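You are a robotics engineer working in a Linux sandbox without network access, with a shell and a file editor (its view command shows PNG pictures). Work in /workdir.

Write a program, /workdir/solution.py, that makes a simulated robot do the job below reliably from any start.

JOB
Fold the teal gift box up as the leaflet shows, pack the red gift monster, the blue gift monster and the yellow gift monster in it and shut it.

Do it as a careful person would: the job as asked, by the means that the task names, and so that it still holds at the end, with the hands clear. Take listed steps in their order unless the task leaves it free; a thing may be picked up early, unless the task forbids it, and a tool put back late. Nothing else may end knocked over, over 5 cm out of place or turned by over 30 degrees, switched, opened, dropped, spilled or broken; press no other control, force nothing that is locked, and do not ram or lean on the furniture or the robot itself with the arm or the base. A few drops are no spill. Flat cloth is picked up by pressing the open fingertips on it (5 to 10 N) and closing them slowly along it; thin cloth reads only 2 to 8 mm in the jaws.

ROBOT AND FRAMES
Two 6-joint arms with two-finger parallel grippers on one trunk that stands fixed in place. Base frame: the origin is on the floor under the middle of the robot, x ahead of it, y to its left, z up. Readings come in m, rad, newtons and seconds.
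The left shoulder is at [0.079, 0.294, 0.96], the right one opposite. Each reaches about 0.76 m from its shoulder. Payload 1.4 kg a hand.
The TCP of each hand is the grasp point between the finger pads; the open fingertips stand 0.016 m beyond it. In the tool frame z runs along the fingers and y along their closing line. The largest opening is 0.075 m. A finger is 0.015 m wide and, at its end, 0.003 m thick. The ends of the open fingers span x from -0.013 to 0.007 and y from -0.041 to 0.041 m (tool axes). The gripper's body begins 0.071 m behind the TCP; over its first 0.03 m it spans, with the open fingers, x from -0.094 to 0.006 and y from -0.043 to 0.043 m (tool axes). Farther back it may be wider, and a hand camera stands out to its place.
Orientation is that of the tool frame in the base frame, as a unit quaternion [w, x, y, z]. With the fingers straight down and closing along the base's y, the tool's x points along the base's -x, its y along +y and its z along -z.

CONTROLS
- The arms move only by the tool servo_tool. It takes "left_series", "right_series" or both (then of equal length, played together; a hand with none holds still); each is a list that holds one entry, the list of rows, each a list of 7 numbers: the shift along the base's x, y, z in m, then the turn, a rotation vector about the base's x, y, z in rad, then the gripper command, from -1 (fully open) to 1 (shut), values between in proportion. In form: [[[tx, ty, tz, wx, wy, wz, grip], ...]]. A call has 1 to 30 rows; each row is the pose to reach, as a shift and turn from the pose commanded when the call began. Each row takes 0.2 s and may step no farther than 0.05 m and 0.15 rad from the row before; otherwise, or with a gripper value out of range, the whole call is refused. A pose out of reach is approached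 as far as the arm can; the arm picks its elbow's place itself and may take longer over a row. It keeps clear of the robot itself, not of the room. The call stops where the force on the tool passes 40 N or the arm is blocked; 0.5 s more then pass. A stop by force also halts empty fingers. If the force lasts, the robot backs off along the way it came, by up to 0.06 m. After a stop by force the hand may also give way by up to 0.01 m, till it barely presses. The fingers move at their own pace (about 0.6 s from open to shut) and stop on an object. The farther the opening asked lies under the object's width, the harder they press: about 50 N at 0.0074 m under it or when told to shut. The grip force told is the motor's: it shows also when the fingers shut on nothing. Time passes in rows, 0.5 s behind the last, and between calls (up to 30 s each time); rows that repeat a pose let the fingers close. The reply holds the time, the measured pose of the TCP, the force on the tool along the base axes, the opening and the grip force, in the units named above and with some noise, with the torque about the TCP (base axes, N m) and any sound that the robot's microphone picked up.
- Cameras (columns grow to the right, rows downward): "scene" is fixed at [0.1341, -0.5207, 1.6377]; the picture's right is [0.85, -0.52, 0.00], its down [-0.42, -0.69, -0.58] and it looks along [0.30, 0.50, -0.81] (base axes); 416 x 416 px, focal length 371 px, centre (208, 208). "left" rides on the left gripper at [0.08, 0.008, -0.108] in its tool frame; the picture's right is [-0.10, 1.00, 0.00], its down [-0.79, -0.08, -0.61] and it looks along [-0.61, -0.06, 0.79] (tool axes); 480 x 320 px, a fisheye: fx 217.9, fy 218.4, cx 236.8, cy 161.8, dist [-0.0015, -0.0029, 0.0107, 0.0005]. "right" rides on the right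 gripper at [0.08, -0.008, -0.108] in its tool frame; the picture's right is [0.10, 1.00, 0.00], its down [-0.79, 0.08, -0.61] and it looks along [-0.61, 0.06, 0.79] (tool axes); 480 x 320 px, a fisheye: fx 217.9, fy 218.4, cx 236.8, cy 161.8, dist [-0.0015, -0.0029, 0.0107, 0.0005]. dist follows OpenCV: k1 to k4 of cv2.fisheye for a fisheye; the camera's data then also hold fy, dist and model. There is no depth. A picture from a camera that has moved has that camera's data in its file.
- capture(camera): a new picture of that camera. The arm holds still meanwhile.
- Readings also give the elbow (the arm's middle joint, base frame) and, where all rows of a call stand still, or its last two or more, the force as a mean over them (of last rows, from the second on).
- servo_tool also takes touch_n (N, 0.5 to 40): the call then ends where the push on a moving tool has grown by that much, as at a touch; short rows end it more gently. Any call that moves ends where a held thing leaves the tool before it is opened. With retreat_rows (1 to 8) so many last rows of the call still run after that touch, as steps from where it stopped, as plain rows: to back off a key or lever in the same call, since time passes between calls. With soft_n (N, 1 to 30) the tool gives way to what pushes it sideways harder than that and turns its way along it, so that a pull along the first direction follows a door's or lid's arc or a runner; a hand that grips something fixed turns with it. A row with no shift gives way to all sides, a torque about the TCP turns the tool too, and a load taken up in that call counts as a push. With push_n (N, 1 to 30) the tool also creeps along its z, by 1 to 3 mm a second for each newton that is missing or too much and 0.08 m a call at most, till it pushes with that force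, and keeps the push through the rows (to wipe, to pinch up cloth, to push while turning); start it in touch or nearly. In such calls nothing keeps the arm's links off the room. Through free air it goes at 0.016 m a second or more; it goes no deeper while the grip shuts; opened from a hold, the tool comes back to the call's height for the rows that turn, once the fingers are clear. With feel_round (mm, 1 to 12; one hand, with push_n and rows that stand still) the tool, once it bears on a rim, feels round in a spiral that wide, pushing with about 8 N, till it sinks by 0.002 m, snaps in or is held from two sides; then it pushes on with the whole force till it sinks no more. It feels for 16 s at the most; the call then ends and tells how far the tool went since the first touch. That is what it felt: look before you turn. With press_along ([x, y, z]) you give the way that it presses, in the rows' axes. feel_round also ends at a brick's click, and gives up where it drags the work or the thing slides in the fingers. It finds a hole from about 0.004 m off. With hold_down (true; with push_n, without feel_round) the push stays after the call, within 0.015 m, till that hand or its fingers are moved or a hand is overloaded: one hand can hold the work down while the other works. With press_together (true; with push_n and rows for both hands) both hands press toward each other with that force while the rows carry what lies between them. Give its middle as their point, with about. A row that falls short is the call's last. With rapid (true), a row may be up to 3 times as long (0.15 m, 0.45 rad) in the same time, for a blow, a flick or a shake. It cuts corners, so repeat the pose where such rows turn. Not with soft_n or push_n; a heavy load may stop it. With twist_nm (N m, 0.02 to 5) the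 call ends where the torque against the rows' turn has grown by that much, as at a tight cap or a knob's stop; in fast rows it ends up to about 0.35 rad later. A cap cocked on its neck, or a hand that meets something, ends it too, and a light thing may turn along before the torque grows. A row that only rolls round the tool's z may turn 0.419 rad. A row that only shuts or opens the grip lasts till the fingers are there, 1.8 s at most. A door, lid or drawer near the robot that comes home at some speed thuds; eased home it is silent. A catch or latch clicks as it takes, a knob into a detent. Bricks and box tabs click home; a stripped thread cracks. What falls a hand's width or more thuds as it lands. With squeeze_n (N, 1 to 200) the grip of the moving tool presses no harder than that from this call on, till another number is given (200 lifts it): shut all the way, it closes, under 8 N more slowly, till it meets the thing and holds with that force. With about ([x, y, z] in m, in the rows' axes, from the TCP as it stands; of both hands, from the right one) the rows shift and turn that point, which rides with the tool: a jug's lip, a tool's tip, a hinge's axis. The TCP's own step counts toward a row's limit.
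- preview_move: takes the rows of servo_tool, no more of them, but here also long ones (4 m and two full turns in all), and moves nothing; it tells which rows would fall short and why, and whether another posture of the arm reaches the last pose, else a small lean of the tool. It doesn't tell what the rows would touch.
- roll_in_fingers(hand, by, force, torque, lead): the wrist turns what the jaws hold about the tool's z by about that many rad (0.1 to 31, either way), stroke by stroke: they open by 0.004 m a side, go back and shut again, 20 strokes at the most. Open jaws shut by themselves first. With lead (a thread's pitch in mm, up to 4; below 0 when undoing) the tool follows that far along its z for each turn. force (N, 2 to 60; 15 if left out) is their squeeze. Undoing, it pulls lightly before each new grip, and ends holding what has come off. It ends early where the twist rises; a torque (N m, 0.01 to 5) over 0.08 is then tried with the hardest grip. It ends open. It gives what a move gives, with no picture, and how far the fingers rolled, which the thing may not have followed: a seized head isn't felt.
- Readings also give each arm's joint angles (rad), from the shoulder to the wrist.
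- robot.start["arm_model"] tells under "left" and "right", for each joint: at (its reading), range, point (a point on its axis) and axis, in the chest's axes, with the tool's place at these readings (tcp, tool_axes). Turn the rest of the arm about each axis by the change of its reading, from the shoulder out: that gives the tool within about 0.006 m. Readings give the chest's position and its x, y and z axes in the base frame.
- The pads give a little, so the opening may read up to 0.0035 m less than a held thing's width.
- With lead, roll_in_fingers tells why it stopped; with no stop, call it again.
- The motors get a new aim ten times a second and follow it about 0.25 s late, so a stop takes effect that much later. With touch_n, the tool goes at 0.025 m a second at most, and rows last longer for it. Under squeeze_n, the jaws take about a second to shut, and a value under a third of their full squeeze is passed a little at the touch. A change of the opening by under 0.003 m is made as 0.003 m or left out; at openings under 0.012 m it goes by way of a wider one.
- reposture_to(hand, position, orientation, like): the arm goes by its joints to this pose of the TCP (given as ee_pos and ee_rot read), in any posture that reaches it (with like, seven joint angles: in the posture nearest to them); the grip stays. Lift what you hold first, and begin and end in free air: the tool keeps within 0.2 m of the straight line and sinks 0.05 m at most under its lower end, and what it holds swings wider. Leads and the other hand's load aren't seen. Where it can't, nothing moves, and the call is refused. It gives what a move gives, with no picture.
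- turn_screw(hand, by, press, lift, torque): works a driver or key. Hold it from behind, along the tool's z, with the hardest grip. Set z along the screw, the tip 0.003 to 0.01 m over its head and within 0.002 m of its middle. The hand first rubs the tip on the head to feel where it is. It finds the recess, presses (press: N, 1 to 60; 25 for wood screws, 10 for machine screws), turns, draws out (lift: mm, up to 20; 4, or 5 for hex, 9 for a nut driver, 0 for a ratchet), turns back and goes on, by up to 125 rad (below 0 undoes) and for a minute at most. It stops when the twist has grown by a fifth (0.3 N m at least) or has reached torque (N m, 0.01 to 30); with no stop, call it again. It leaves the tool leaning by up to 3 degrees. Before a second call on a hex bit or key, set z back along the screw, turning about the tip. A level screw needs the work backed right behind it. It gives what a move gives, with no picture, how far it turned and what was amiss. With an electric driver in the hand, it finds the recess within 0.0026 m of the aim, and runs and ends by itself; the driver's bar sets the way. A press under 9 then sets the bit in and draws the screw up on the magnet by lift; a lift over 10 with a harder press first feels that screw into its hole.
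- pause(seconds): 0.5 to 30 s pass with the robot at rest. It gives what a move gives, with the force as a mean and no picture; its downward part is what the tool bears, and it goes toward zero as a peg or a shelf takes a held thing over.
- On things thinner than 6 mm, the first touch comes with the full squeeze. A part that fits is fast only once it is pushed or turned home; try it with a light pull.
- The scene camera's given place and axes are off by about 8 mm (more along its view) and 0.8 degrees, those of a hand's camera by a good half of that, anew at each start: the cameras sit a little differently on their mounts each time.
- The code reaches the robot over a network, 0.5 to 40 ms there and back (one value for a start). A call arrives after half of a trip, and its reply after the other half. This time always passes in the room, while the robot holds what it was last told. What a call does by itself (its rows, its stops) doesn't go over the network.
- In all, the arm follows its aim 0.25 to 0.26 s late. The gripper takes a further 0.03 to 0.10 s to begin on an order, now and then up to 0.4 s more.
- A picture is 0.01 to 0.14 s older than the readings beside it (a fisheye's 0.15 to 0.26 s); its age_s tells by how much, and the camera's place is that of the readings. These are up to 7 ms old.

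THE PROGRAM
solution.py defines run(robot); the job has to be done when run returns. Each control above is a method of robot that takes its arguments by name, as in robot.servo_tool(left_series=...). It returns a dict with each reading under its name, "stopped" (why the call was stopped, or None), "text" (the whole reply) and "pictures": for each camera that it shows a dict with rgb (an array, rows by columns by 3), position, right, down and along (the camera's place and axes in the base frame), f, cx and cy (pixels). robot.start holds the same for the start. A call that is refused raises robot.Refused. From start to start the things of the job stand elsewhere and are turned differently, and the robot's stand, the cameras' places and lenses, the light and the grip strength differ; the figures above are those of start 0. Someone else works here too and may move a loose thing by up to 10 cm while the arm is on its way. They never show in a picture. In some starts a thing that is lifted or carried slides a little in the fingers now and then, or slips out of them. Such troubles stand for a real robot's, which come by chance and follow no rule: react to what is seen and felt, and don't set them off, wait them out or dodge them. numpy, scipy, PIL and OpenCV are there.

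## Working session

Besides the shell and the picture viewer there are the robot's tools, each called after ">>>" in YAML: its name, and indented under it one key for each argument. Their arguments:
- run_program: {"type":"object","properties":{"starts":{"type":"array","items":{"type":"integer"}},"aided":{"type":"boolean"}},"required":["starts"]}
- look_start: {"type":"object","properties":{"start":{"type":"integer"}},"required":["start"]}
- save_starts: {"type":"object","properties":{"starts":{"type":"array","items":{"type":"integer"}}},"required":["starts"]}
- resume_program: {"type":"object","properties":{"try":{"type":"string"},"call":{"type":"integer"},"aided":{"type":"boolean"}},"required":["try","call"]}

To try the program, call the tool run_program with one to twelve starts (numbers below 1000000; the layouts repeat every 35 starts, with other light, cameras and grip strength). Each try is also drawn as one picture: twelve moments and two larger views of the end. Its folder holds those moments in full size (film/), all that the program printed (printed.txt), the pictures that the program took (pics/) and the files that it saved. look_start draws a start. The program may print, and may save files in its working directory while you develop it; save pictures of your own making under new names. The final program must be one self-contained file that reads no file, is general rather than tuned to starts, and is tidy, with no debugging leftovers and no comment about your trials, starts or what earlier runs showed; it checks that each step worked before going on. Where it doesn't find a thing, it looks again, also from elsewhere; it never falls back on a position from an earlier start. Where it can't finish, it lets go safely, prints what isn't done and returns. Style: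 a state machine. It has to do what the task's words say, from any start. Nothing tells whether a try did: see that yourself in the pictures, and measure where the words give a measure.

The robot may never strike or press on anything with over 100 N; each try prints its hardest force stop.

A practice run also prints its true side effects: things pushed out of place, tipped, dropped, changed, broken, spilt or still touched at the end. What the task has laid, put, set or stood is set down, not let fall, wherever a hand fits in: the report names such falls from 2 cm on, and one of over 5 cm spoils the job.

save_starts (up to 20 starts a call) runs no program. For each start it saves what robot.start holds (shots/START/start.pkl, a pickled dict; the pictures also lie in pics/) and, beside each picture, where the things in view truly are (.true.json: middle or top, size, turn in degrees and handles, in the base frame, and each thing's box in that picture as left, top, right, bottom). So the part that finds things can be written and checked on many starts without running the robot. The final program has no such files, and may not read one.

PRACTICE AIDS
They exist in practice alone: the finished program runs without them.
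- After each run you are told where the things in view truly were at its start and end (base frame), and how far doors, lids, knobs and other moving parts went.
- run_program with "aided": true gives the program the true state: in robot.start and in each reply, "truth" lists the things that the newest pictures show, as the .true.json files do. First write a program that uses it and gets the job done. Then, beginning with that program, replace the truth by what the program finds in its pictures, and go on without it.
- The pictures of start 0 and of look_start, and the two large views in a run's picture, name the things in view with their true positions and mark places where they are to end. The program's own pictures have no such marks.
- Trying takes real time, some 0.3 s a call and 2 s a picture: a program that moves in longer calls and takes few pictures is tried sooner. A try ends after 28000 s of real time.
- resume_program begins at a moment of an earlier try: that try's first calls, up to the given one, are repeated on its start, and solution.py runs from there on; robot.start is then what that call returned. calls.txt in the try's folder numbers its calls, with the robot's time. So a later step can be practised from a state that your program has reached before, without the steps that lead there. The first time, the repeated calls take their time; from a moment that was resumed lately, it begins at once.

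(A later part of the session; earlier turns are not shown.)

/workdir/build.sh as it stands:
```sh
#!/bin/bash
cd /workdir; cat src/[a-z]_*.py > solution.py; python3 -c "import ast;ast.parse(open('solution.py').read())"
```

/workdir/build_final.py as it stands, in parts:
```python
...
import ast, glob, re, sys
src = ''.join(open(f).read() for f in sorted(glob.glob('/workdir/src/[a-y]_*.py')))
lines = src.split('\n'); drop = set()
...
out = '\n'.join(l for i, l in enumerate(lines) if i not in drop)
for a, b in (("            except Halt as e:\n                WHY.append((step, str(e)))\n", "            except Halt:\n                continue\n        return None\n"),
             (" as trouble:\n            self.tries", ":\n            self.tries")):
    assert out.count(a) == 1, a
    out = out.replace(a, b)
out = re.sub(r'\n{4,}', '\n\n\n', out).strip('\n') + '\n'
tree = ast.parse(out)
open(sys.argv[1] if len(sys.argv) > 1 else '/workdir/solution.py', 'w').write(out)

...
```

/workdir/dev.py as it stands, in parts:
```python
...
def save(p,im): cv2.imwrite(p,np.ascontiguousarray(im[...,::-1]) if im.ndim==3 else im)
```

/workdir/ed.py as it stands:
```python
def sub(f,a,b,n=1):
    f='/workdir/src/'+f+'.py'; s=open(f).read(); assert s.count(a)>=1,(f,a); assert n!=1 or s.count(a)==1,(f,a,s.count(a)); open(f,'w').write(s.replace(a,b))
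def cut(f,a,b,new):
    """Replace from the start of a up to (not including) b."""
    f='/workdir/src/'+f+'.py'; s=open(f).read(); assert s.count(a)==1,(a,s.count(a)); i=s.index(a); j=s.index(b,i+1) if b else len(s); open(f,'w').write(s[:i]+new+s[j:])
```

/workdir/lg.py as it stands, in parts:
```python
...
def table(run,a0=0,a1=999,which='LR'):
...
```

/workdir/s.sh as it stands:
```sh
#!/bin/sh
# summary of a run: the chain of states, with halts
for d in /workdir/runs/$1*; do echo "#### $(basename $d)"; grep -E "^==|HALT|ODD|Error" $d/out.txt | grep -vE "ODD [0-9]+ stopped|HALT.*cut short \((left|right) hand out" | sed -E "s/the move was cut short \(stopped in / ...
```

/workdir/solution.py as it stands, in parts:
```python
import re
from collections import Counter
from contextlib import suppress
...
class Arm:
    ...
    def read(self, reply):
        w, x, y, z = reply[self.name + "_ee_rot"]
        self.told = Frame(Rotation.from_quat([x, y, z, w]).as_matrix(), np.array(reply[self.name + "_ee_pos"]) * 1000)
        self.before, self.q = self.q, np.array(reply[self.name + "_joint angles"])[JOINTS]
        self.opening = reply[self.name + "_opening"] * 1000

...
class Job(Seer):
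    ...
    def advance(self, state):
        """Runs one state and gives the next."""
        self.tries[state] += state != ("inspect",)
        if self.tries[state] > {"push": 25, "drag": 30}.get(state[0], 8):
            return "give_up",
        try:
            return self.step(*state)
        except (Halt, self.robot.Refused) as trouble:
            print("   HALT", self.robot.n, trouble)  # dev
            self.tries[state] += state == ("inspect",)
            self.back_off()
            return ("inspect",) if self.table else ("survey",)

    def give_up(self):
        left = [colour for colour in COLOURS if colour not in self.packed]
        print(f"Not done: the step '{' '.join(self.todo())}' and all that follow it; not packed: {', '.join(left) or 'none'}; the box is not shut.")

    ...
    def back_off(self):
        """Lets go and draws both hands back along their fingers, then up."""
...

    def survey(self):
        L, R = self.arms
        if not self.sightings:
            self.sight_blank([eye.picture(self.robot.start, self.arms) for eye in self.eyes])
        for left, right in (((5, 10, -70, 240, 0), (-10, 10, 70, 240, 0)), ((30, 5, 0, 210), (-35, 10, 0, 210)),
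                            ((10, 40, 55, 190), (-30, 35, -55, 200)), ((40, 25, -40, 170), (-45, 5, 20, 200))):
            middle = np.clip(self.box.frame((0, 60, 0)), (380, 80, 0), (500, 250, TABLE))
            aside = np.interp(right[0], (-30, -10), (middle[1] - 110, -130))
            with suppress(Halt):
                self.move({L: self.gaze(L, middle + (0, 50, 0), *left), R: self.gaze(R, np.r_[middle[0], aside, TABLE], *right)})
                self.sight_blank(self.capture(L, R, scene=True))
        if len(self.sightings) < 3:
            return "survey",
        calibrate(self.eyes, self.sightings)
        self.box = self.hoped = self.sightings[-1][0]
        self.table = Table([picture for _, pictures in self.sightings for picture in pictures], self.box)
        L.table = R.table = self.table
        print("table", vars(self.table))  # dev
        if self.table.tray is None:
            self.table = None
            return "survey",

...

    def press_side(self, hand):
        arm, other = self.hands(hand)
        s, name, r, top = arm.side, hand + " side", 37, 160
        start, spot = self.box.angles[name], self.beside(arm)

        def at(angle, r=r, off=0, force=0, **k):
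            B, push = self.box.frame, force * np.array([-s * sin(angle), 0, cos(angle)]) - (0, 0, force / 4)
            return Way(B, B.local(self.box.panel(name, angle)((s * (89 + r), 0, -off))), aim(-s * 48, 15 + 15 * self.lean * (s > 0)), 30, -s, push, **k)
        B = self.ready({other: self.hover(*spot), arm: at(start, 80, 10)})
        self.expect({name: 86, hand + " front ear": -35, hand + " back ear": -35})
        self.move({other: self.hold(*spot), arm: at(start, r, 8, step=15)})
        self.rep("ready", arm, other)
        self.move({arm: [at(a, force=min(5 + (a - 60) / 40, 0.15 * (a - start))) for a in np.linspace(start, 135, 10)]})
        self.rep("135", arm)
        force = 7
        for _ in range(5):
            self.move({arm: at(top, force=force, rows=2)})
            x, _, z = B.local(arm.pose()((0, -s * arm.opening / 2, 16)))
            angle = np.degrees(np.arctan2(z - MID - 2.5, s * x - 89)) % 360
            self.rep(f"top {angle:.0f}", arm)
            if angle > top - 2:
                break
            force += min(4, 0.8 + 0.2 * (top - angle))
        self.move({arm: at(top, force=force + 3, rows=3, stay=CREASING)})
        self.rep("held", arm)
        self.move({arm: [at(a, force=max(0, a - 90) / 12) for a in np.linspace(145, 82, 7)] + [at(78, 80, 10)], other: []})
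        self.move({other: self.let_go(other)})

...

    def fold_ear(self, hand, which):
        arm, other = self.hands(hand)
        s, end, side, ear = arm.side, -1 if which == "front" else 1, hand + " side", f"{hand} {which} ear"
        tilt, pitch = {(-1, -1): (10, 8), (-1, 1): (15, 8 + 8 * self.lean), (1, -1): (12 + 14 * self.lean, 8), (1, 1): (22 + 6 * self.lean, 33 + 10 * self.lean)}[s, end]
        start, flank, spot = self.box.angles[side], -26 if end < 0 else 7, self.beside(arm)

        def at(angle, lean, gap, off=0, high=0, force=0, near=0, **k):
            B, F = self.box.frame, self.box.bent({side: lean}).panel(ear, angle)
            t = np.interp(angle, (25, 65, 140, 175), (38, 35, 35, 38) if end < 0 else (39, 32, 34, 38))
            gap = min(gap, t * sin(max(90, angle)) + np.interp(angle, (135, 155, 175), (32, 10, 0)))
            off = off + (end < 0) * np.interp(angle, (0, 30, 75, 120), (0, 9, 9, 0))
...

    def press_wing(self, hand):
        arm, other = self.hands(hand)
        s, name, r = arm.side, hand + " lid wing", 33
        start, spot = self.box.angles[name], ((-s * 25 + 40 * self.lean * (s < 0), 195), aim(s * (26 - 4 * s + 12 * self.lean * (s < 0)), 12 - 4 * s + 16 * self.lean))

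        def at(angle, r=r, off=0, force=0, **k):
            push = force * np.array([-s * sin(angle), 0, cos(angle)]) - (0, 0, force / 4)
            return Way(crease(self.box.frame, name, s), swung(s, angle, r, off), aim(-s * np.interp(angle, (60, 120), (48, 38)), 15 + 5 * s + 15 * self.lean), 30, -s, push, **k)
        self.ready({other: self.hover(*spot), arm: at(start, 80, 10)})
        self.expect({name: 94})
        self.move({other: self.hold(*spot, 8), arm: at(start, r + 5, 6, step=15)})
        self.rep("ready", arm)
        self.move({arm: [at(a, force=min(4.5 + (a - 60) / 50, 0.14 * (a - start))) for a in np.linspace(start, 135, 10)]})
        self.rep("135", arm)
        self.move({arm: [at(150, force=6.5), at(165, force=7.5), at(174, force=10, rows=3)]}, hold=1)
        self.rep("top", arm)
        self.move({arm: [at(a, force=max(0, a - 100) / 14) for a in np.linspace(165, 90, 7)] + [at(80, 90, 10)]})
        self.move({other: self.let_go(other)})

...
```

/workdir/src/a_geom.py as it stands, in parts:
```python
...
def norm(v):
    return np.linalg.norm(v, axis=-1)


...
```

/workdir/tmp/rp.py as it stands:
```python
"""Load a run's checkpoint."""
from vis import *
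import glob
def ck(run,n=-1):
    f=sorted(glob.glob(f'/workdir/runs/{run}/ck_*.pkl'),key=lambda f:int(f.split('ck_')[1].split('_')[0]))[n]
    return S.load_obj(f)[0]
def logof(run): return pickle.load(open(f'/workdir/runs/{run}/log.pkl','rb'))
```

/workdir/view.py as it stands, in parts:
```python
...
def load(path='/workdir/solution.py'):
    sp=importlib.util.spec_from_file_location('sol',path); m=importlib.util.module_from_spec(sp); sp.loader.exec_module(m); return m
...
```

```bash
cd /workdir && cat > tmp/e1.py <<'E'
import sys; sys.path.insert(0,'/workdir')
from ed import *
sub('a_geom','import re\n','''"""Folds the teal gift box from its flat blank, packs the three gift monsters in it and shuts it.

The order is the leaflet's: sides, ears, front wall, lid wings, back wall and flap; then the monsters and the lid.
Between steps a model of the box is fitted to the hand cameras' pictures. Its folds tell whether the last step
worked and which comes next, and its place whether the box must first be moved to where the arms reach well.
"""
import re
''')
sub('g_job','''        except (Halt, self.robot.Refused) as trouble:
            print("   HALT", self.robot.n, trouble)  # dev
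''','''        except (Halt, self.robot.Refused, ValueError) as trouble:
            print("   HALT", self.robot.n, trouble, traceback.format_exc() * isinstance(trouble, ValueError))  # dev
            print(f"The step '{' '.join(state)}' was broken off: {trouble}")  # final
''')
sub('g_job','''    def give_up(self):
''','''    def give_up(self):
        self.back_off()
''')
sub('g_job','''    def survey(self):
''','''    def survey(self):
        """Looks from several sides, to find the blank, the cameras' errors and what else is on the table."""
''')
sub('g_job','''    def press_side(self, hand):
''','''    def press_side(self, hand):
        """Presses a side far over, so that it springs back to upright."""
''')
sub('g_job','''    def fold_ear(self, hand, which):
''','''    def fold_ear(self, hand, which):
        """Sweeps an ear round and pinches it against its side, so that it springs back square."""
''')
sub('g_job','''    def press_wing(self, hand):
''','''    def press_wing(self, hand):
        """Presses a wing flat onto the lid, so that it springs back square."""
''')
E
python3 tmp/e1.py && python3 - <<'E'
s=open('/workdir/build_final.py').read()
s=s.replace('''"            except Halt:\\n                continue\\n        return None\\n"),
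             (" as trouble:\\n            self.tries", ":\\n            self.tries")):''','''"            except Halt:\\n                continue\\n        return None\\n"),
             ("  # final", "")):''')
open('/workdir/build_final.py','w').write(s)
E
echo "cd /workdir; cat src/[a-z]_*.py | grep -v '# final\$' > solution.py; python3 -c \"import ast;ast.parse(open('solution.py').read())\"" > build.sh
python3 build_final.py && grep -n "print(\|open(\|# dev\|truth\|WHY\|\.rep\|\.note" solution.py; grep -n -B3 -A14 "def advance" solution.py; grep -n -B6 -A10 "^SPOTS" solution.py; grep -n -A12 "def give_up" solution.py; tail -12 solution.py; grep -n -A5 "def insist" solution.py | head -20
```

```text
unused global _
unused argument ways arm
unused argument ways arm
unused argument ways arm
1918 lines, longest 177
312:        self.robot, self.reply, self.clicks, self.astray = robot, robot.start, 0, False
388:        short = {arm: f"{key}: {how}" for arm in self.arms for key, how in self.reply.items() if key.startswith(arm.name + " hand")}
389:        for arm in self.arms if self.reply["stopped"] else short:
390:            if f"({arm.name} hand): the arm was blocked" in str(self.reply["stopped"]):
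393:        return self.reply["stopped"] or ", ".join(short.values())
396:        self.reply = reply
407:                self.take(self.robot.reposture_to(hand=arm.name, position=(pose.p / 1000).tolist(), orientation=[w, x, y, z], like=np.insert(q, 2, 0).tolist()))
706:    prior = 1 / np.r_[slack, np.tile(np.repeat([shake[0], np.radians(shake[1])], 3), len(pictures))] ** 2
758:        self.spread = np.repeat([0.025, 4, 0.009] if arm else [1, 8, 0.014], [6, 3, 3])
798:    noise = np.diag(np.repeat([0.5, 0.002], 3) ** 2)
1078:            lengths = norm(np.diff(knots, axis=1) * (1, 1, 2)).repeat(8, 1) / 8
1160:            print(f"The step '{' '.join(state)}' was broken off: {trouble}")
1168:        print(f"Not done: the step '{' '.join(self.todo())}' and all that follow it; not packed: {', '.join(left) or 'none'}; the box is not shut.")
1149-    def step(self, state, *about):
1150-        return getattr(self, state)(*about) or ("inspect",)
1151-
1152:    def advance(self, state):
1153-        """Runs one state and gives the next."""
1154-        self.tries[state] += state != ("inspect",)
1155-        if self.tries[state] > {"push": 25, "drag": 30}.get(state[0], 8):
1156-            return "give_up",
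1157-        try:
1158-            return self.step(*state)
1159-        except (Halt, self.robot.Refused, ValueError) as trouble:
1160-            print(f"The step '{' '.join(state)}' was broken off: {trouble}")
1161-            self.tries[state] += state == ("inspect",)
1162-            self.back_off()
1163-            return ("inspect",) if self.table else ("survey",)
1164-
1165-    def give_up(self):
1166-        self.back_off()
1126-
1127-
1128-def stage_of(step):
1129-    return next((place for place, steps in STAGES.items() if " ".join(step).startswith(steps)), None)
1130-
1131-
1132:SPOTS = np.array([(-39, 30, 0), (39, 30, 0), (0, -12, 0)])    # for the monsters, clear of the wings and the flap
1133-LIGHT_SQUEEZE, FULL_SQUEEZE = 10, 200
1134-CREASING = 12    # rows for which a side is held down; a crease sets with time
1135-
1136-
1137-class Job(Seer):
1138-    """The state machine. Each state is a method; "inspect" follows every one that names no other, and checks its work."""
1139-
1140-    def __init__(self, robot):
1141-        super().__init__(robot)
1142-        self.stage, self.goal, self.dragged_to, self.leeway, self.lean = None, None, None, 0, 0
1165:    def give_up(self):
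1166-        self.back_off()
1167-        left = [colour for colour in COLOURS if colour not in self.packed]
1168-        print(f"Not done: the step '{' '.join(self.todo())}' and all that follow it; not packed: {', '.join(left) or 'none'}; the box is not shut.")
1169-
1170-    def back_off(self):
1171-        """Lets go and draws both hands back along their fingers, then up."""
1172-        for arm in self.arms:
1173-            arm.relax()
1174-        for back, up in (0, 0), (40, 15), (20, 90):
1175-            paths = {}
1176-            for arm in self.arms:
1177-                tool, gap = arm.pose(arm.goal), max(arm.gap, (OPEN if arm.opening < 20 else 56) * (arm.opening > 1))
        self.ready({L: self.astride(50, 0)})
        self.expect({"back wall": 88, "lid": 95})
        self.move({L: [self.astride(75, 2, step=8), self.astride(92, 14, rows=3, stay=2), self.astride(92, 0, rows=3),
                       Way(self.box.frame, (0, 80, 150), aim(25, 20, 0, -90), OPEN)]})


def run(robot):
    job, state = Job(robot), ("survey",)
    while state[0] not in ("done", "give_up"):
        state = job.advance(state)
    if state[0] == "give_up":
        job.give_up()
1449:    def insist(self, arm, way, along, beyond=0):
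1450-        """Pushes ever harder along this direction, till the hand is so far beyond the way-point."""
1451-        for more in 0.5, 0.6, 0.8, 1:
1452-            if self.robot and -arm.error() @ along < beyond:
1453-                way.push = way.push + more * along
1454-                self.move({arm: way}, hold=1)
```

```bash
cd /workdir && ls runs | head -5; ls tmp/*.png | head -40; ls runs/001*/pics | head
```

```text
003_start26
004_start25
005_start11
005_start13
006_start13
tmp/a.png
tmp/b.png
tmp/m0.png
tmp/m1.png
tmp/m2.pngls: cannot access 'runs/001*/pics': No such file or directory
```

```bash
cd /workdir && ls; ls runs/003_start26 runs/003_start26/pics 2>/dev/null | head -30; grep -il leaflet *.md *.txt 2>/dev/null
```

```text
build.sh
build_final.py
dev.py
dry.py
ed.py
f.sh
lg.py
o.sh
old
pics
runs
s.sh
sheet.py
shots
solution.py
src
st.sh
start0
tmp
view.py
x.sh
runs/003_start26:
calls.txt
film
film.png
pics
printed.txt
solution.py

runs/003_start26/pics:
000_left.json
000_left.png
000_right.json
000_right.png
000_scene.json
000_scene.png
002_left.json
002_left.png
004_left.json
004_left.png
006_left.json
006_left.png
009_left.json
009_left.png
011_left.json
011_left.png
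013_left.json
013_left.png
015_left.json
015_left.png
018_left.json
```

View /workdir/start0/pics/000_scene.png

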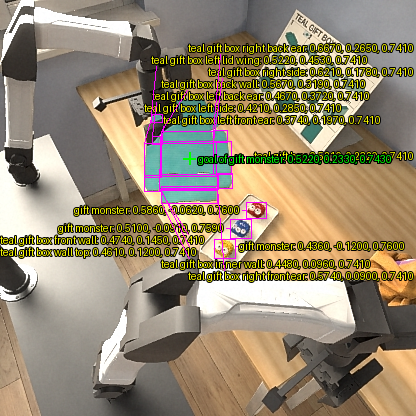

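```bash
cd /workdir && ls pics shots | head -30; cat > tmp/lf.py <<'E'
import glob,json,numpy as np
best=[]
for f in glob.glob('/workdir/runs/00*/pics/*_left.json')+glob.glob('/workdir/runs/00*/pics/*_right.json')+glob.glob('/workdir/runs/100*/pics/*_left.json'):
    d=json.load(open(f)); p=np.array(d['position']); a=np.array(d['along']); t=np.array([.83,.22,.88])-p
    c=a@t/np.linalg.norm(t)
    if c>.75: best.append((round(float(np.linalg.norm(t)/c**3),2),round(float(c),2),f))
print(*sorted(best)[:6],sep='\n')
E
python3 tmp/lf.py
```

```text
pics:

shots:
0
1
10
11
12
13
14
15
16
17
18
19
2
20
21
22
23
24
25
26
27
28
29
3
30
31
32
(0.34, 0.98, '/workdir/runs/004_start25/pics/007_left.json')
(0.34, 0.98, '/workdir/runs/004_start25/pics/014_left.json')
(0.37, 0.98, '/workdir/runs/004_start25/pics/009_left.json')
(0.37, 0.98, '/workdir/runs/004_start25/pics/016_left.json')
(0.37, 0.98, '/workdir/runs/004_start25/pics/017_left.json')
(0.38, 0.97, '/workdir/runs/003_start26/pics/009_left.json')
```

```bash
cd /workdir && python3 -c "
from PIL import Image
im=Image.open('runs/004_start25/pics/007_left.png').convert('RGB'); im.crop((100,40,380,280)).resize((840,720),Image.LANCZOS).save('tmp/a.png')"
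```

```text
(no output)
```

View /workdir/tmp/a.png

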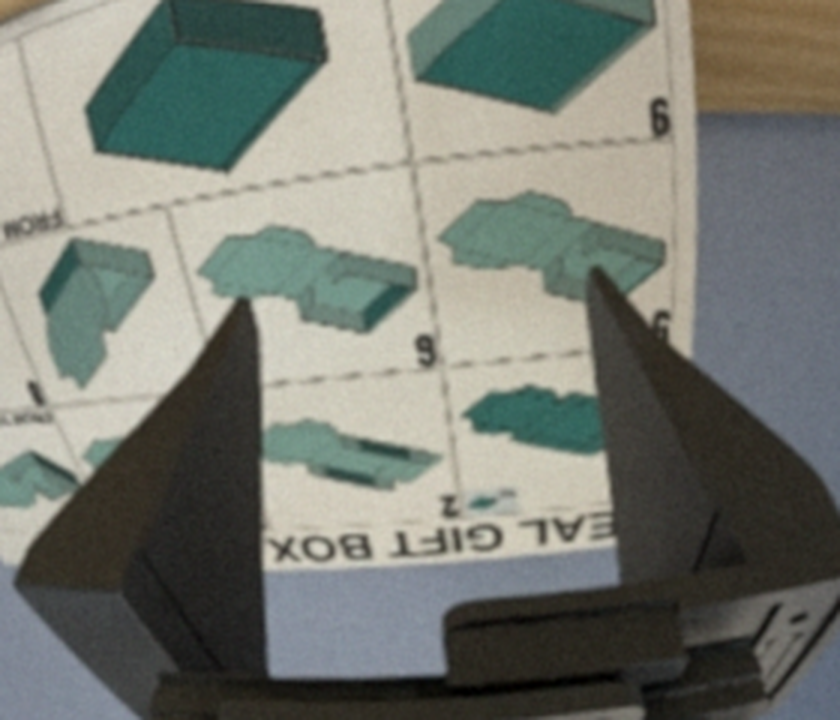

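```bash
cd /workdir && python3 -c "
from PIL import Image
fs=['runs/004_start25/pics/009_left.png','runs/004_start25/pics/016_left.png']
o=Image.new('RGB',(1280,600))
for i,f in enumerate(fs): o.paste(Image.open(f).convert('RGB').rotate(180).crop((80,20,400,320)).resize((640,600),Image.LANCZOS),(640*i,0))
o.save('tmp/a.png')"
```

```text
(no output)
```

View /workdir/tmp/a.png

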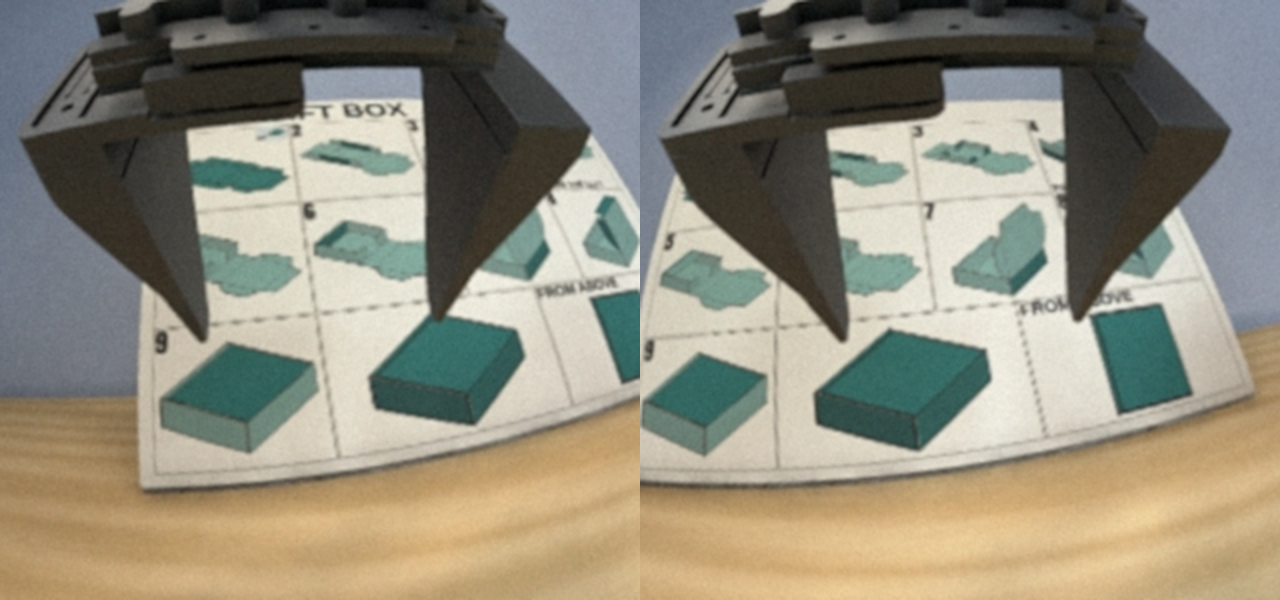

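```bash
cd /workdir && python3 - <<'E'
from ed import *
sub('a_geom',"The order is the leaflet's: sides, ears, front wall, lid wings, back wall and flap; then the monsters and the lid.","It folds the sides, ears, front wall, lid wings, back wall and flap; then come the monsters and the lid.")
E
python3 build_final.py && rm -rf old/src_100 && cp -r src old/src_100 && cp solution.py old/final_v1.py && head -8 solution.py
```

```text
unused global _
unused argument ways arm
unused argument ways arm
unused argument ways arm
1918 lines, longest 177
"""Folds the teal gift box from its flat blank, packs the three gift monsters in it and shuts it.

It folds the sides, ears, front wall, lid wings, back wall and flap; then come the monsters and the lid.
Between steps a model of the box is fitted to the hand cameras' pictures. Its folds tell whether the last step
worked and which comes next, and its place whether the box must first be moved to where the arms reach well.
"""
import re
from collections import Counter
```

>>> run_program:
  starts: [106,107,108,109,110,111]

```text
start 106: the program ran to its end; ended at 698 s after 457 calls; force stops 0; side effects: none; picture: runs/101_start106/film.png
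truly, at the start (base frame, m): teal gift box middle [0.364, 0.164, 0.741], turned -69.0 degrees; gift monster middle [0.279, -0.219, 0.76], turned -54.0 degrees; teal gift box inside top [0.366, 0.165, 0.743], turned -69.0 degrees; gift monster middle [0.344, -0.171, 0.759], turned -54.0 degrees; gift monster middle [0.409, -0.123, 0.76], turned -54.0 degrees; gift tray middle [0.344, -0.171, 0.745], turned -54.0 degrees; teal gift box front wall middle [0.272, 0.128, 0.741], turned to -0.0 degrees (shut 90.0, open 0.0); teal gift box wall top middle [0.246, 0.118, 0.741], turned to -0.0 degrees (shut 90.0, open 0.0); teal gift box inner wall middle [0.221, 0.108, 0.741], turned to -0.0 degrees (shut 90.0, open 0.0); teal gift box right front ear middle [0.313, 0.022, 0.741], turned to -0.0 degrees (shut 90.0, open 0.0); teal gift box right side middle [0.406, 0.058, 0.741], turned to 0.0 degrees (shut 90.0, open 0.0); teal gift box left front ear middle [0.23, 0.233, 0.741], turned to -0.0 degrees (shut 90.0, open 0.0); teal gift box left side middle [0.323, 0.27, 0.741], turned to 0.0 degrees (shut 90.0, open 0.0); teal gift box back wall middle [0.456, 0.2, 0.741], turned to -0.0 degrees (shut 90.0, open 0.0); teal gift box right back ear middle [0.497, 0.094, 0.741], turned to 0.0 degrees (shut 90.0, open 0.0); teal gift box left back ear middle [0.414, 0.305, 0.741], turned to 0.0 degrees (shut 90.0, open 0.0)
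truly, at the end (base frame, m): teal gift box wall top middle [0.432, -0.025, 0.791], turned to 83.0 degrees (shut 90.0, open 0.0); teal gift box front wall middle [0.432, -0.028, 0.766], turned to 89.5 degrees (shut 90.0, open 0.0); teal gift box inner wall middle [0.433, -0.021, 0.767], turned to 96.3 degrees (shut 90.0, open 0.0); teal gift box back wall middle [0.434, 0.121, 0.766], turned to 87.6 degrees (shut 90.0, open 0.0); teal gift box lid middle [0.433, 0.053, 0.787], turned to 95.1 degrees (shut 90.0, open 0.0); gift tray middle [0.344, -0.171, 0.745], turned -54.0 degrees; teal gift box left side middle [0.344, 0.047, 0.766], turned to 90.0 degrees (shut 90.0, open 0.0); teal gift box left lid wing middle [0.35, 0.052, 0.768], turned to 93.8 degrees (shut 90.0, open 0.0); teal gift box right side middle [0.522, 0.045, 0.766], turned to 91.4 degrees (shut 90.0, open 0.0); gift box leaflet middle [0.829, 0.203, 0.873], turned -80.0 degrees
truly, parts that move: teal gift box front wall turns from 90 (shut) to 0 (open) degrees: -0 at the start, -0 to 90.6 on the way, 89.5 at the end; teal gift box wall top turns from 90 (shut) to 0 (open) degrees: -0 at the start, -0 to 94 on the way, 83 at the end; teal gift box inner wall turns from 90 (shut) to 0 (open) degrees: -0 at the start, -0 to 112.9 on the way, 96.3 at the end; teal gift box right front ear turns from 90 (shut) to 0 (open) degrees: -0 at the start, -77.9 to 172 on the way, 89.6 at the end; teal gift box right side turns from 90 (shut) to 0 (open) degrees: 0 at the start, -0.1 to 160.7 on the way, 91.4 at the end; teal gift box left front ear turns from 90 (shut) to 0 (open) degrees: -0 at the start, -78.2 to 172 on the way, 89.6 at the end; teal gift box left side turns from 90 (shut) to 0 (open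) degrees: 0 at the start, -1.3 to 160.8 on the way, 90 at the end; teal gift box back wall turns from 90 (shut) to 0 (open) degrees: -0 at the start, -1.8 to 90.5 on the way, 87.6 at the end
The step 'shut' was broken off: the box is not as it was

start 107: the program ran to its end; ended at 704 s after 470 calls; force stops 1, the hardest at 40 N; side effects: none; picture: runs/101_start107/film.png
truly, at the start (base frame, m): teal gift box middle [0.359, 0.087, 0.741], turned 20.0 degrees; gift monster middle [0.224, -0.223, 0.76], turned -69.0 degrees; teal gift box inside top [0.358, 0.089, 0.743], turned 20.0 degrees; gift monster middle [0.3, -0.194, 0.759], turned -69.0 degrees; gift monster middle [0.374, -0.164, 0.76], turned -69.0 degrees; teal gift box back wall middle [0.324, 0.18, 0.741], turned to -0.0 degrees (shut 90.0, open 0.0); teal gift box left side middle [0.252, 0.047, 0.741], turned to 0.0 degrees (shut 90.0, open 0.0); teal gift box left back ear middle [0.218, 0.139, 0.741], turned to 0.0 degrees (shut 90.0, open 0.0); gift tray middle [0.299, -0.194, 0.745], turned -69.0 degrees; teal gift box front wall middle [0.393, -0.006, 0.741], turned to -0.0 degrees (shut 90.0, open 0.0); teal gift box left front ear middle [0.287, -0.046, 0.741], turned to -0.0 degrees (shut 90.0, open 0.0); teal gift box right side middle [0.465, 0.127, 0.741], turned to 0.0 degrees (shut 90.0, open 0.0); teal gift box wall top middle [0.403, -0.032, 0.741], turned to -0.0 degrees (shut 90.0, open 0.0); teal gift box right back ear middle [0.431, 0.219, 0.741], turned to 0.0 degrees (shut 90.0, open 0.0); teal gift box lid middle [0.291, 0.267, 0.741], turned to 0.0 degrees (shut 90.0, open 0.0); teal gift box left lid wing middle [0.194, 0.234, 0.741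], turned to 0.0 degrees (shut 90.0, open 0.0)
truly, at the end (base frame, m): teal gift box wall top middle [0.419, -0.026, 0.791], turned to 83.3 degrees (shut 90.0, open 0.0); teal gift box front wall middle [0.419, -0.029, 0.766], turned to 89.5 degrees (shut 90.0, open 0.0); teal gift box inner wall middle [0.42, -0.022, 0.767], turned to 95.8 degrees (shut 90.0, open 0.0); teal gift box back wall middle [0.427, 0.12, 0.766], turned to 87.6 degrees (shut 90.0, open 0.0); teal gift box lid middle [0.424, 0.052, 0.787], turned to 95.1 degrees (shut 90.0, open 0.0); teal gift box left side middle [0.335, 0.05, 0.766], turned to 91.5 degrees (shut 90.0, open 0.0); teal gift box left lid wing middle [0.34, 0.055, 0.769], turned to 94.5 degrees (shut 90.0, open 0.0); gift tray middle [0.299, -0.194, 0.745], turned -69.0 degrees; teal gift box right side middle [0.511, 0.04, 0.766], turned to 91.4 degrees (shut 90.0, open 0.0); gift box leaflet middle [0.809, 0.081, 0.873], turned -94.0 degrees
truly, parts that move: teal gift box back wall turns from 90 (shut) to 0 (open) degrees: -0 at the start, -1.9 to 90.5 on the way, 87.6 at the end; teal gift box left side turns from 90 (shut) to 0 (open) degrees: 0 at the start, -2.8 to 161 on the way, 91.5 at the end; teal gift box left back ear turns from 90 (shut) to 0 (open) degrees: 0 at the start, -78.8 to 172 on the way, 89.5 at the end; teal gift box front wall turns from 90 (shut) to 0 (open) degrees: -0 at the start, -0 to 90.6 on the way, 89.5 at the end; teal gift box left front ear turns from 90 (shut) to 0 (open) degrees: -0 at the start, -78.8 to 172 on the way, 89.6 at the end; teal gift box right side turns from 90 (shut) to 0 (open) degrees: 0 at the start, -0.1 to 160.7 on the way, 91.4 at the end; teal gift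 box wall top turns from 90 (shut) to 0 (open) degrees: -0 at the start, -0 to 98.3 on the way, 83.3 at the end; teal gift box right back ear turns from 90 (shut) to 0 (open) degrees: 0 at the start, -77.8 to 172 on the way, 89.5 at the end
The step 'press_side right' was broken off: the move was cut short (stopped in row 2 (right hand): the force on the tool passed its limit at 40 N (the readings are from after the stop); the commanded pose is now the measured one)

start 108: the program ran to its end; ended at 667 s after 429 calls; force stops 0; side effects: none; picture: runs/101_start108/film.png
truly, at the start (base frame, m): teal gift box middle [0.519, 0.165, 0.741], turned 4.0 degrees; gift monster middle [0.462, -0.144, 0.76], turned -133.0 degrees; teal gift box inside top [0.519, 0.167, 0.743], turned 4.0 degrees; gift monster middle [0.52, -0.2, 0.759], turned -133.0 degrees; gift monster middle [0.579, -0.254, 0.76], turned -133.0 degrees; teal gift box left side middle [0.405, 0.157, 0.741], turned to 0.0 degrees (shut 90.0, open 0.0); teal gift box left front ear middle [0.413, 0.057, 0.741], turned to -0.0 degrees (shut 90.0, open 0.0); teal gift box left back ear middle [0.398, 0.255, 0.741], turned to 0.0 degrees (shut 90.0, open 0.0); teal gift box front wall middle [0.526, 0.067, 0.741], turned to -0.0 degrees (shut 90.0, open 0.0); teal gift box left lid wing middle [0.402, 0.353, 0.741], turned to 0.0 degrees (shut 90.0, open 0.0); teal gift box back wall middle [0.512, 0.264, 0.741], turned to -0.0 degrees (shut 90.0, open 0.0); teal gift box wall top middle [0.528, 0.039, 0.741], turned to -0.0 degrees (shut 90.0, open 0.0); teal gift box inner wall middle [0.53, 0.012, 0.741], turned to -0.0 degrees (shut 90.0, open 0.0); teal gift box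 lid middle [0.505, 0.357, 0.741], turned to 0.0 degrees (shut 90.0, open 0.0); teal gift box right side middle [0.632, 0.174, 0.741], turned to 0.0 degrees (shut 90.0, open 0.0); orange jumper middle [0.663, -0.487, 0.769], its own corners (two of the hem, then the upper outer ends) [[0.769, -0.494, 0.744], [0.565, -0.558, 0.743], [0.609, -0.498, 0.743], [0.66, -0.436, 0.743]], the middle of its top edge [0.694, -0.542, 0.741], 17% lying open
truly, at the end (base frame, m): teal gift box wall top middle [0.438, -0.033, 0.791], turned to 85.6 degrees (shut 90.0, open 0.0); teal gift box front wall middle [0.438, -0.036, 0.766], turned to 89.4 degrees (shut 90.0, open 0.0); teal gift box inner wall middle [0.438, -0.029, 0.767], turned to 93.9 degrees (shut 90.0, open 0.0); teal gift box back wall middle [0.443, 0.113, 0.766], turned to 87.6 degrees (shut 90.0, open 0.0); teal gift box lid middle [0.441, 0.045, 0.787], turned to 95.1 degrees (shut 90.0, open 0.0); teal gift box left side middle [0.352, 0.042, 0.766], turned to 89.7 degrees (shut 90.0, open 0.0); teal gift box left lid wing middle [0.358, 0.046, 0.769], turned to 94.5 degrees (shut 90.0, open 0.0); teal gift box right side middle [0.529, 0.035, 0.766], turned to 90.8 degrees (shut 90.0, open 0.0); gift tray middle [0.52, -0.199, 0.745], turned -133.0 degrees
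truly, parts that move: teal gift box left side turns from 90 (shut) to 0 (open) degrees: 0 at the start, -2.9 to 160.9 on the way, 89.7 at the end; teal gift box left front ear turns from 90 (shut) to 0 (open) degrees: -0 at the start, -78.3 to 172.1 on the way, 89.6 at the end; teal gift box left back ear turns from 90 (shut) to 0 (open) degrees: 0 at the start, -78.3 to 172.1 on the way, 89.9 at the end; teal gift box front wall turns from 90 (shut) to 0 (open) degrees: -0 at the start, -0 to 90.8 on the way, 89.4 at the end; teal gift box left lid wing turns from 90 (shut) to 0 (open) degrees: 0 at the start, 0 to 172 on the way, 94.5 at the end; teal gift box back wall turns from 90 (shut) to 0 (open) degrees: -0 at the start, -2.2 to 90.5 on the way, 87.6 at the end; teal gift box wall top turns from 90 (shut) to 0 (open) degrees: -0 at the start, -0 to 98.2 on the way, 85.6 at the end; teal gift box inner wall turns from 90 (shut) to 0 (open) degrees: -0 at the start, -0 to 109.5 on the way, 93.9 at the end

start 109: the program ran to its end; ended at 725 s after 466 calls; force stops 0; side effects: none; picture: runs/101_start109/film.png
truly, at the start (base frame, m): teal gift box middle [0.492, 0.143, 0.741], turned 66.0 degrees; gift monster middle [0.477, -0.218, 0.76], turned 57.0 degrees; teal gift box inside top [0.49, 0.144, 0.743], turned 66.0 degrees; gift monster middle [0.409, -0.175, 0.759], turned 57.0 degrees; gift monster middle [0.342, -0.132, 0.76], turned 57.0 degrees; gift tray middle [0.41, -0.175, 0.745], turned 57.0 degrees; teal gift box left lid wing middle [0.271, 0.13, 0.741], turned to 0.0 degrees (shut 90.0, open 0.0); teal gift box left back ear middle [0.356, 0.08, 0.741], turned to 0.0 degrees (shut 90.0, open 0.0);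 teal gift box lid middle [0.317, 0.223, 0.741], turned to 0.0 degrees (shut 90.0, open 0.0); teal gift box left side middle [0.445, 0.04, 0.741], turned to 0.0 degrees (shut 90.0, open 0.0); teal gift box back wall middle [0.402, 0.184, 0.741], turned to -0.0 degrees (shut 90.0, open 0.0); teal gift box lid flap middle [0.236, 0.259, 0.741], turned to 0.0 degrees (shut 90.0, open 0.0); teal gift box left front ear middle [0.536, -0.001, 0.741], turned to -0.0 degrees (shut 90.0, open 0.0); teal gift box right lid wing middle [0.356, 0.318, 0.741], turned to 0.0 degrees (shut 90.0, open 0.0); teal gift box right back ear middle [0.449, 0.287, 0.741], turned to 0.0 degrees (shut 90.0, open 0.0); teal gift box front wall middle [0.582, 0.103, 0.741], turned to -0.0 degrees (shut 90.0, open 0.0)
truly, at the end (base frame, m): teal gift box wall top middle [0.407, -0.005, 0.791], turned to 87.6 degrees (shut 90.0, open 0.0); teal gift box front wall middle [0.406, -0.008, 0.766], turned to 89.4 degrees (shut 90.0, open 0.0); teal gift box inner wall middle [0.407, -0.001, 0.767], turned to 91.6 degrees (shut 90.0, open 0.0); teal gift box back wall middle [0.427, 0.14, 0.766], turned to 87.6 degrees (shut 90.0, open 0.0); teal gift box lid middle [0.417, 0.073, 0.788], turned to 94.5 degrees (shut 90.0, open 0.0); teal gift box left lid wing middle [0.335, 0.082, 0.769], turned to 94.5 degrees (shut 90.0, open 0.0); teal gift box left side middle [0.328, 0.078, 0.766], turned to 90.8 degrees (shut 90.0, open 0.0); gift tray middle [0.41, -0.175, 0.745], turned 57.0 degrees; teal gift box right side middle [0.504, 0.054, 0.766], turned to 91.5 degrees (shut 90.0, open 0.0)
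truly, parts that move: teal gift box left lid wing turns from 90 (shut) to 0 (open) degrees: 0 at the start, 0 to 172 on the way, 94.5 at the end; teal gift box left back ear turns from 90 (shut) to 0 (open) degrees: 0 at the start, -78.9 to 172.1 on the way, 89.5 at the end; teal gift box lid turns from 90 (shut) to 0 (open) degrees: 0 at the start, -1 to 94.5 on the way, 94.5 at the end; teal gift box left side turns from 90 (shut) to 0 (open) degrees: 0 at the start, -3.4 to 161.1 on the way, 90.8 at the end; teal gift box back wall turns from 90 (shut) to 0 (open) degrees: -0 at the start, -2.2 to 90.5 on the way, 87.6 at the end; teal gift box lid flap turns from 90 (shut) to 0 (open) degrees: 0 at the start, 0 to 119.5 on the way, 85.2 at the end; teal gift box left front ear turns from 90 (shut) to 0 (open) degrees: -0 at the start, -78.8 to 172 on the way, 89.6 at the end; teal gift box right lid wing turns from 90 (shut) to 0 (open) degrees: 0 at the start, 0 to 172 on the way, 94.2 at the end

start 110: the program ran to its end; ended at 834 s after 513 calls; force stops 0; side effects: none; picture: runs/101_start110/film.png
truly, at the start (base frame, m): teal gift box middle [0.458, 0.249, 0.741], turned -19.0 degrees; gift monster middle [0.516, -0.106, 0.76], turned 81.0 degrees; teal gift box inside top [0.459, 0.251, 0.743], turned -19.0 degrees; gift monster middle [0.436, -0.093, 0.759], turned 81.0 degrees; gift monster middle [0.357, -0.08, 0.76], turned 81.0 degrees; teal gift box left front ear middle [0.319, 0.191, 0.741], turned to -0.0 degrees (shut 90.0, open 0.0); teal gift box left side middle [0.351, 0.286, 0.741], turned to 0.0 degrees (shut 90.0, open 0.0); teal gift box front wall middle [0.426, 0.156, 0.741], turned to -0.0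 degrees (shut 90.0, open 0.0); teal gift box wall top middle [0.417, 0.129, 0.741], turned to -0.0 degrees (shut 90.0, open 0.0); teal gift box inner wall middle [0.409, 0.103, 0.741], turned to -0.0 degrees (shut 90.0, open 0.0); teal gift box left back ear middle [0.383, 0.379, 0.741], turned to 0.0 degrees (shut 90.0, open 0.0); teal gift box back wall middle [0.49, 0.343, 0.741], turned to -0.0 degrees (shut 90.0, open 0.0); teal gift box right front ear middle [0.534, 0.118, 0.741], turned to -0.0 degrees (shut 90.0, open 0.0); teal gift box right side middle [0.566, 0.213, 0.741], turned to 0.0 degrees (shut 90.0, open 0.0); teal gift box left lid wing middle [0.424, 0.467, 0.741], turned to 0.0 degrees (shut 90.0, open 0.0); teal gift box right back ear middle [0.597, 0.306, 0.741], turned to 0.0 degrees (shut 90.0, open 0.0)
truly, at the end (base frame, m): teal gift box wall top middle [0.414, -0.008, 0.791], turned to 82.7 degrees (shut 90.0, open 0.0); teal gift box front wall middle [0.413, -0.011, 0.766], turned to 89.5 degrees (shut 90.0, open 0.0); teal gift box inner wall middle [0.415, -0.004, 0.767], turned to 96.4 degrees (shut 90.0, open 0.0); teal gift box lid flap middle [0.416, 0.0, 0.766], turned to 85.6 degrees (shut 90.0, open 0.0); teal gift box back wall middle [0.441, 0.136, 0.766], turned to 87.5 degrees (shut 90.0, open 0.0); gift tray middle [0.437, -0.093, 0.745], turned 81.0 degrees; teal gift box lid middle [0.428, 0.069, 0.788], turned to 94.1 degrees (shut 90.0, open 0.0); teal gift box left lid wing middle [0.346, 0.081, 0.77], turned to 94.3 degrees (shut 90.0, open 0.0); teal gift box left side middle [0.34, 0.078, 0.766], turned to 90.8 degrees (shut 90.0, open 0.0); teal gift box right side middle [0.514, 0.046, 0.766], turned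 to 91.5 degrees (shut 90.0, open 0.0)
truly, parts that move: teal gift box left front ear turns from 90 (shut) to 0 (open) degrees: -0 at the start, -78.7 to 172 on the way, 89.6 at the end; teal gift box left side turns from 90 (shut) to 0 (open) degrees: 0 at the start, -2.6 to 161 on the way, 90.8 at the end; teal gift box front wall turns from 90 (shut) to 0 (open) degrees: -0 at the start, -0 to 90.6 on the way, 89.5 at the end; teal gift box wall top turns from 90 (shut) to 0 (open) degrees: -0 at the start, -0 to 96.9 on the way, 82.7 at the end; teal gift box inner wall turns from 90 (shut) to 0 (open) degrees: -0 at the start, -0 to 110.6 on the way, 96.4 at the end; teal gift box left back ear turns from 90 (shut) to 0 (open) degrees: 0 at the start, -78.6 to 172.1 on the way, 89.5 at the end; teal gift box back wall turns from 90 (shut) to 0 (open) degrees: -0 at the start, -2.2 to 90.5 on the way, 87.5 at the end; teal gift box right front ear turns from 90 (shut) to 0 (open) degrees: -0 at the start, -75.7 to 172 on the way, 89.6 at the end

start 111: the program ran to its end; ended at 659 s after 437 calls; force stops 1, the hardest at 40 N; side effects: none; picture: runs/101_start111/film.png
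truly, at the start (base frame, m): teal gift box middle [0.508, 0.072, 0.741], turned -35.0 degrees; gift monster middle [0.544, -0.208, 0.76], turned 69.0 degrees; teal gift box inside top [0.509, 0.073, 0.743], turned -35.0 degrees; gift monster middle [0.468, -0.18, 0.759], turned 69.0 degrees; gift monster middle [0.393, -0.152, 0.76], turned 69.0 degrees; gift tray middle [0.469, -0.18, 0.745], turned 69.0 degrees; teal gift box inner wall middle [0.42, -0.055, 0.741], turned to -0.0 degrees (shut 90.0, open 0.0); teal gift box left front ear middle [0.357, 0.054, 0.741], turned to -0.0 degrees (shut 90.0, open 0.0); teal gift box wall top middle [0.436, -0.033, 0.741], turned to -0.0 degrees (shut 90.0, open 0.0); teal gift box front wall middle [0.452, -0.01, 0.741], turned to -0.0 degrees (shut 90.0, open 0.0); teal gift box right front ear middle [0.544, -0.075, 0.741], turned to -0.0 degrees (shut 90.0, open 0.0); teal gift box left side middle [0.414, 0.136, 0.741], turned to 0.0 degrees (shut 90.0, open 0.0); teal gift box left back ear middle [0.47, 0.217, 0.741], turned to 0.0 degrees (shut 90.0, open 0.0); teal gift box right side middle [0.601, 0.007, 0.741], turned to 0.0 degrees (shut 90.0, open 0.0); teal gift box back wall middle [0.564, 0.153, 0.741], turned to -0.0 degrees (shut 90.0, open 0.0); orange jumper middle [0.663, -0.437, 0.769], its own corners (two of the hem, then the upper outer ends) [[0.769, -0.444, 0.744], [0.565, -0.508, 0.743], [0.609, -0.448, 0.743], [0.66, -0.386, 0.743]], the middle of its top edge [0.694, -0.492, 0.741], 17% lying open
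truly, at the end (base frame, m): teal gift box middle [0.406, 0.065, 0.741], turned -10.0 degrees; teal gift box wall top middle [0.394, -0.005, 0.791], turned to 87.7 degrees (shut 90.0, open 0.0); teal gift box front wall middle [0.394, -0.008, 0.766], turned to 89.4 degrees (shut 90.0, open 0.0); teal gift box left back ear middle [0.357, 0.145, 0.766], turned to 89.4 degrees (shut 90.0, open 0.0); teal gift box inner wall middle [0.395, -0.001, 0.767], turned to 91.5 degrees (shut 90.0, open 0.0); teal gift box back wall middle [0.419, 0.139, 0.766], turned to 87.6 degrees (shut 90.0, open 0.0); teal gift box lid middle [0.407, 0.072, 0.788], turned to 94.4 degrees (shut 90.0, open 0.0); teal gift box left lid wing middle [0.325, 0.084, 0.769], turned to 95.4 degrees (shut 90.0, open 0.0); teal gift box left side middle [0.318, 0.08, 0.766], turned to 89.7 degrees (shut 90.0, open 0.0); gift tray middle [0.469, -0.18, 0.745], turned 69.0 degrees; teal gift box right side middle [0.493, 0.05, 0.766], turned to 90.8 degrees (shut 90.0, open 0.0)
truly, parts that move: teal gift box inner wall turns from 90 (shut) to 0 (open) degrees: -0 at the start, -0 to 109.9 on the way, 91.5 at the end; teal gift box left front ear turns from 90 (shut) to 0 (open) degrees: -0 at the start, -78.9 to 172.1 on the way, 89.6 at the end; teal gift box wall top turns from 90 (shut) to 0 (open) degrees: -0 at the start, -0 to 98.1 on the way, 87.7 at the end; teal gift box front wall turns from 90 (shut) to 0 (open) degrees: -0 at the start, -0 to 90.8 on the way, 89.4 at the end; teal gift box right front ear turns from 90 (shut) to 0 (open) degrees: -0 at the start, -75.7 to 172 on the way, 89.6 at the end; teal gift box left side turns from 90 (shut) to 0 (open) degrees: 0 at the start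, -2.8 to 161.3 on the way, 89.7 at the end; teal gift box left back ear turns from 90 (shut) to 0 (open) degrees: 0 at the start, -78.8 to 172.1 on the way, 89.4 at the end; teal gift box right side turns from 90 (shut) to 0 (open) degrees: 0 at the start, -0.1 to 160.1 on the way, 90.8 at the end
The step 'push' was broken off: the move was cut short (stopped in row 12 (left hand): the force on the tool passed its limit at 40 N (the readings are from after the stop); the commanded pose is now the measured one)
```

```bash
cd /workdir && cat tmp/t.py; echo ------; cat tmp/w2.py; echo -----; cat dev.py dry.py | head -60; ./s.sh 099_start87
```

```text
import sys,time; sys.path.insert(0,'/workdir')
from dry import *
from collections import Counter
E9={f'{h} {e} ear':92 for h in ('left','right') for e in ('front','back')}|{'left side':88,'right side':88}
F9=E9|{'front wall':90,'wall top':82,'inner wall':97}; W9=F9|{'left lid wing':94,'right lid wing':94}
def mk(n,ang,lat):
    j=S.Job(Fake(n)); j.robot=None; j.table=j.left.table=j.right.table=table_of(n); j.latched=lat; j.tucked=frozenset((h,e) for h in ("left","right") for e in ("front","back") if ang); j.box=j.hoped=S.Box(400,150,-85,ang); j.to_lookout(j.LOOKOUTS[0]); return j
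if __name__=='__main__':
  for n in map(int,sys.argv[1:]):
    out=[]
    for ang,lat in (({},False),(E9,False),(F9,True),(F9|{'left lid wing':94},True),(W9,True)):
        j=mk(n,ang,lat); t=time.time(); S.WHY.clear()
        try: p=j.best_place().round().astype(int).tolist()
        except S.Halt: p=Counter((s,w[:30]) for s,w in S.WHY).most_common(3)
        out.append(f'{p} {time.time()-t:.0f}s')
    print(n,j.table.edge.__round__(),*out,flush=True)
------
from rp import *
for n in sys.argv[2:]:
    f=glob.glob(f'/workdir/runs/{sys.argv[1]}/ck_{n}_*')[0]
    j=S.load_obj(f)[0]; S.WHY.clear()
    print(n,j.box.place,j.goal,j.leeway,j.todo(),j.table.tray,j.table.foot,bool(j.rehearse(j.todo())),S.WHY)
-----
import numpy as np, json, pickle, cv2
from scipy.spatial.transform import Rotation as Rot
np.set_printoptions(precision=4,suppress=True,linewidth=200)
def load_start(s): return pickle.load(open(f'/workdir/shots/{s}/start.pkl','rb'))
def truth(s):
    T={}
    for c in ['scene','left','right']:
        for t in json.load(open(f'/workdir/shots/{s}/pics/000_{c}.true.json'))['things']:
            T[t['name']+(str(t['centre']) if t['name']=='gift monster' else '')]=t
    return T
def loadpic(p):
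    d=json.load(open(p.replace('.png','.json')))
    d={k:(np.array(v) if isinstance(v,list) else v) for k,v in d.items()}
    d['rgb']=cv2.imread(p)[...,::-1].copy()
    return d
def project(c,P):
    P=np.asarray(P,float)
    R=np.array([c['right'],c['down'],c['along']])
    q=(P-c['position'])@R.T
    if 'dist' not in c:
        return np.stack([c['cx']+c['f']*q[...,0]/q[...,2],c['cy']+c['f']*q[...,1]/q[...,2]],-1)
    r=np.hypot(q[...,0],q[...,1])+1e-12
    th=np.arctan2(r,q[...,2]); k=c['dist']
    td=th*(1+k[0]*th**2+k[1]*th**4+k[2]*th**6+k[3]*th**8)
    return np.stack([c['cx']+c['f']*td*q[...,0]/r,c['cy']+c['fy']*td*q[...,1]/r],-1)
def rays(c,uv):
    uv=np.asarray(uv,float)
    R=np.array([c['right'],c['down'],c['along']])
    x=(uv[...,0]-c['cx'])/c['f']; y=(uv[...,1]-c['cy'])/c.get('fy',c['f'])
    if 'dist' not in c:
        d=np.stack([x,y,np.ones_like(x)],-1)
    else:
        td=np.hypot(x,y)+1e-12; th=td.copy(); k=c['dist']
        for _ in range(8):
            th=td/(1+k[0]*th**2+k[1]*th**4+k[2]*th**6+k[3]*th**8)
        d=np.stack([np.sin(th)*x/td,np.sin(th)*y/td,np.cos(th)],-1)
    d=d@R
    return d/np.linalg.norm(d,axis=-1,keepdims=True)
def onplane(c,uv,z):
    d=rays(c,uv); t=(z-c['position'][2])/d[...,2]
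    return c['position']+d*t[...,None]
def ortho(c,x0,x1,y0,y1,z,res):
    xs=np.arange(x1,x0,-res); ys=np.arange(y1,y0,-res)
    P=np.stack([*np.meshgrid(xs,ys,indexing='ij'),np.full((len(xs),len(ys)),z)],-1)
    uv=project(c,P).astype(np.float32)
    return cv2.remap(c['rgb'],uv[...,0],uv[...,1],cv2.INTER_CUBIC)
def save(p,im): cv2.imwrite(p,np.ascontiguousarray(im[...,::-1]) if im.ndim==3 else im)
"""Dry run of the whole machine: ideal arms, every step works."""
import sys,os,io,contextlib,pickle; sys.path[:0]=['/workdir','/workdir/tmp']
from view import *
from layouts import layout
from scipy.spatial import cKDTree
from functools import lru_cache
def skin(P,d=9):
    h=ConvexHull(P); out=[]
    for a,b,c in P[h.simplices]:
        n=int(max(S.norm(a-b),S.norm(a-c),S.norm(b-c))/d)+1
        out+=[a+(b-a)*i/n+(c-a)*j/n for i in range(n+1) for j in range(n+1-i)]
    out=np.array(out); return out[np.unique(np.round(out/6),axis=0,return_index=True)[1]]
@lru_cache(None)
#### 099_start87
study@24 sides@40 pSL@65 pSR@81 tELf@97 fELf@109 fELb@123 tERf@139 fERf@151 fERb@165 tip@180 FW@191 [208 cc] drag@214 rWL@225 pWL@239 rWR@252 pWR@266 drag@279 BW@290 LF@301 red@312 blue@336 yellow@360 shut@384 
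== END ('done',) after call 403 t=633.8 box [421  49 741] -2 t0 FW=89 WT=84 IW=95 BW=88 LID=95 LF=85 LS=90 LFE=90 LBE=90? LLW=94 RS=91 RFE=90? RBE=90 RLW=94
```

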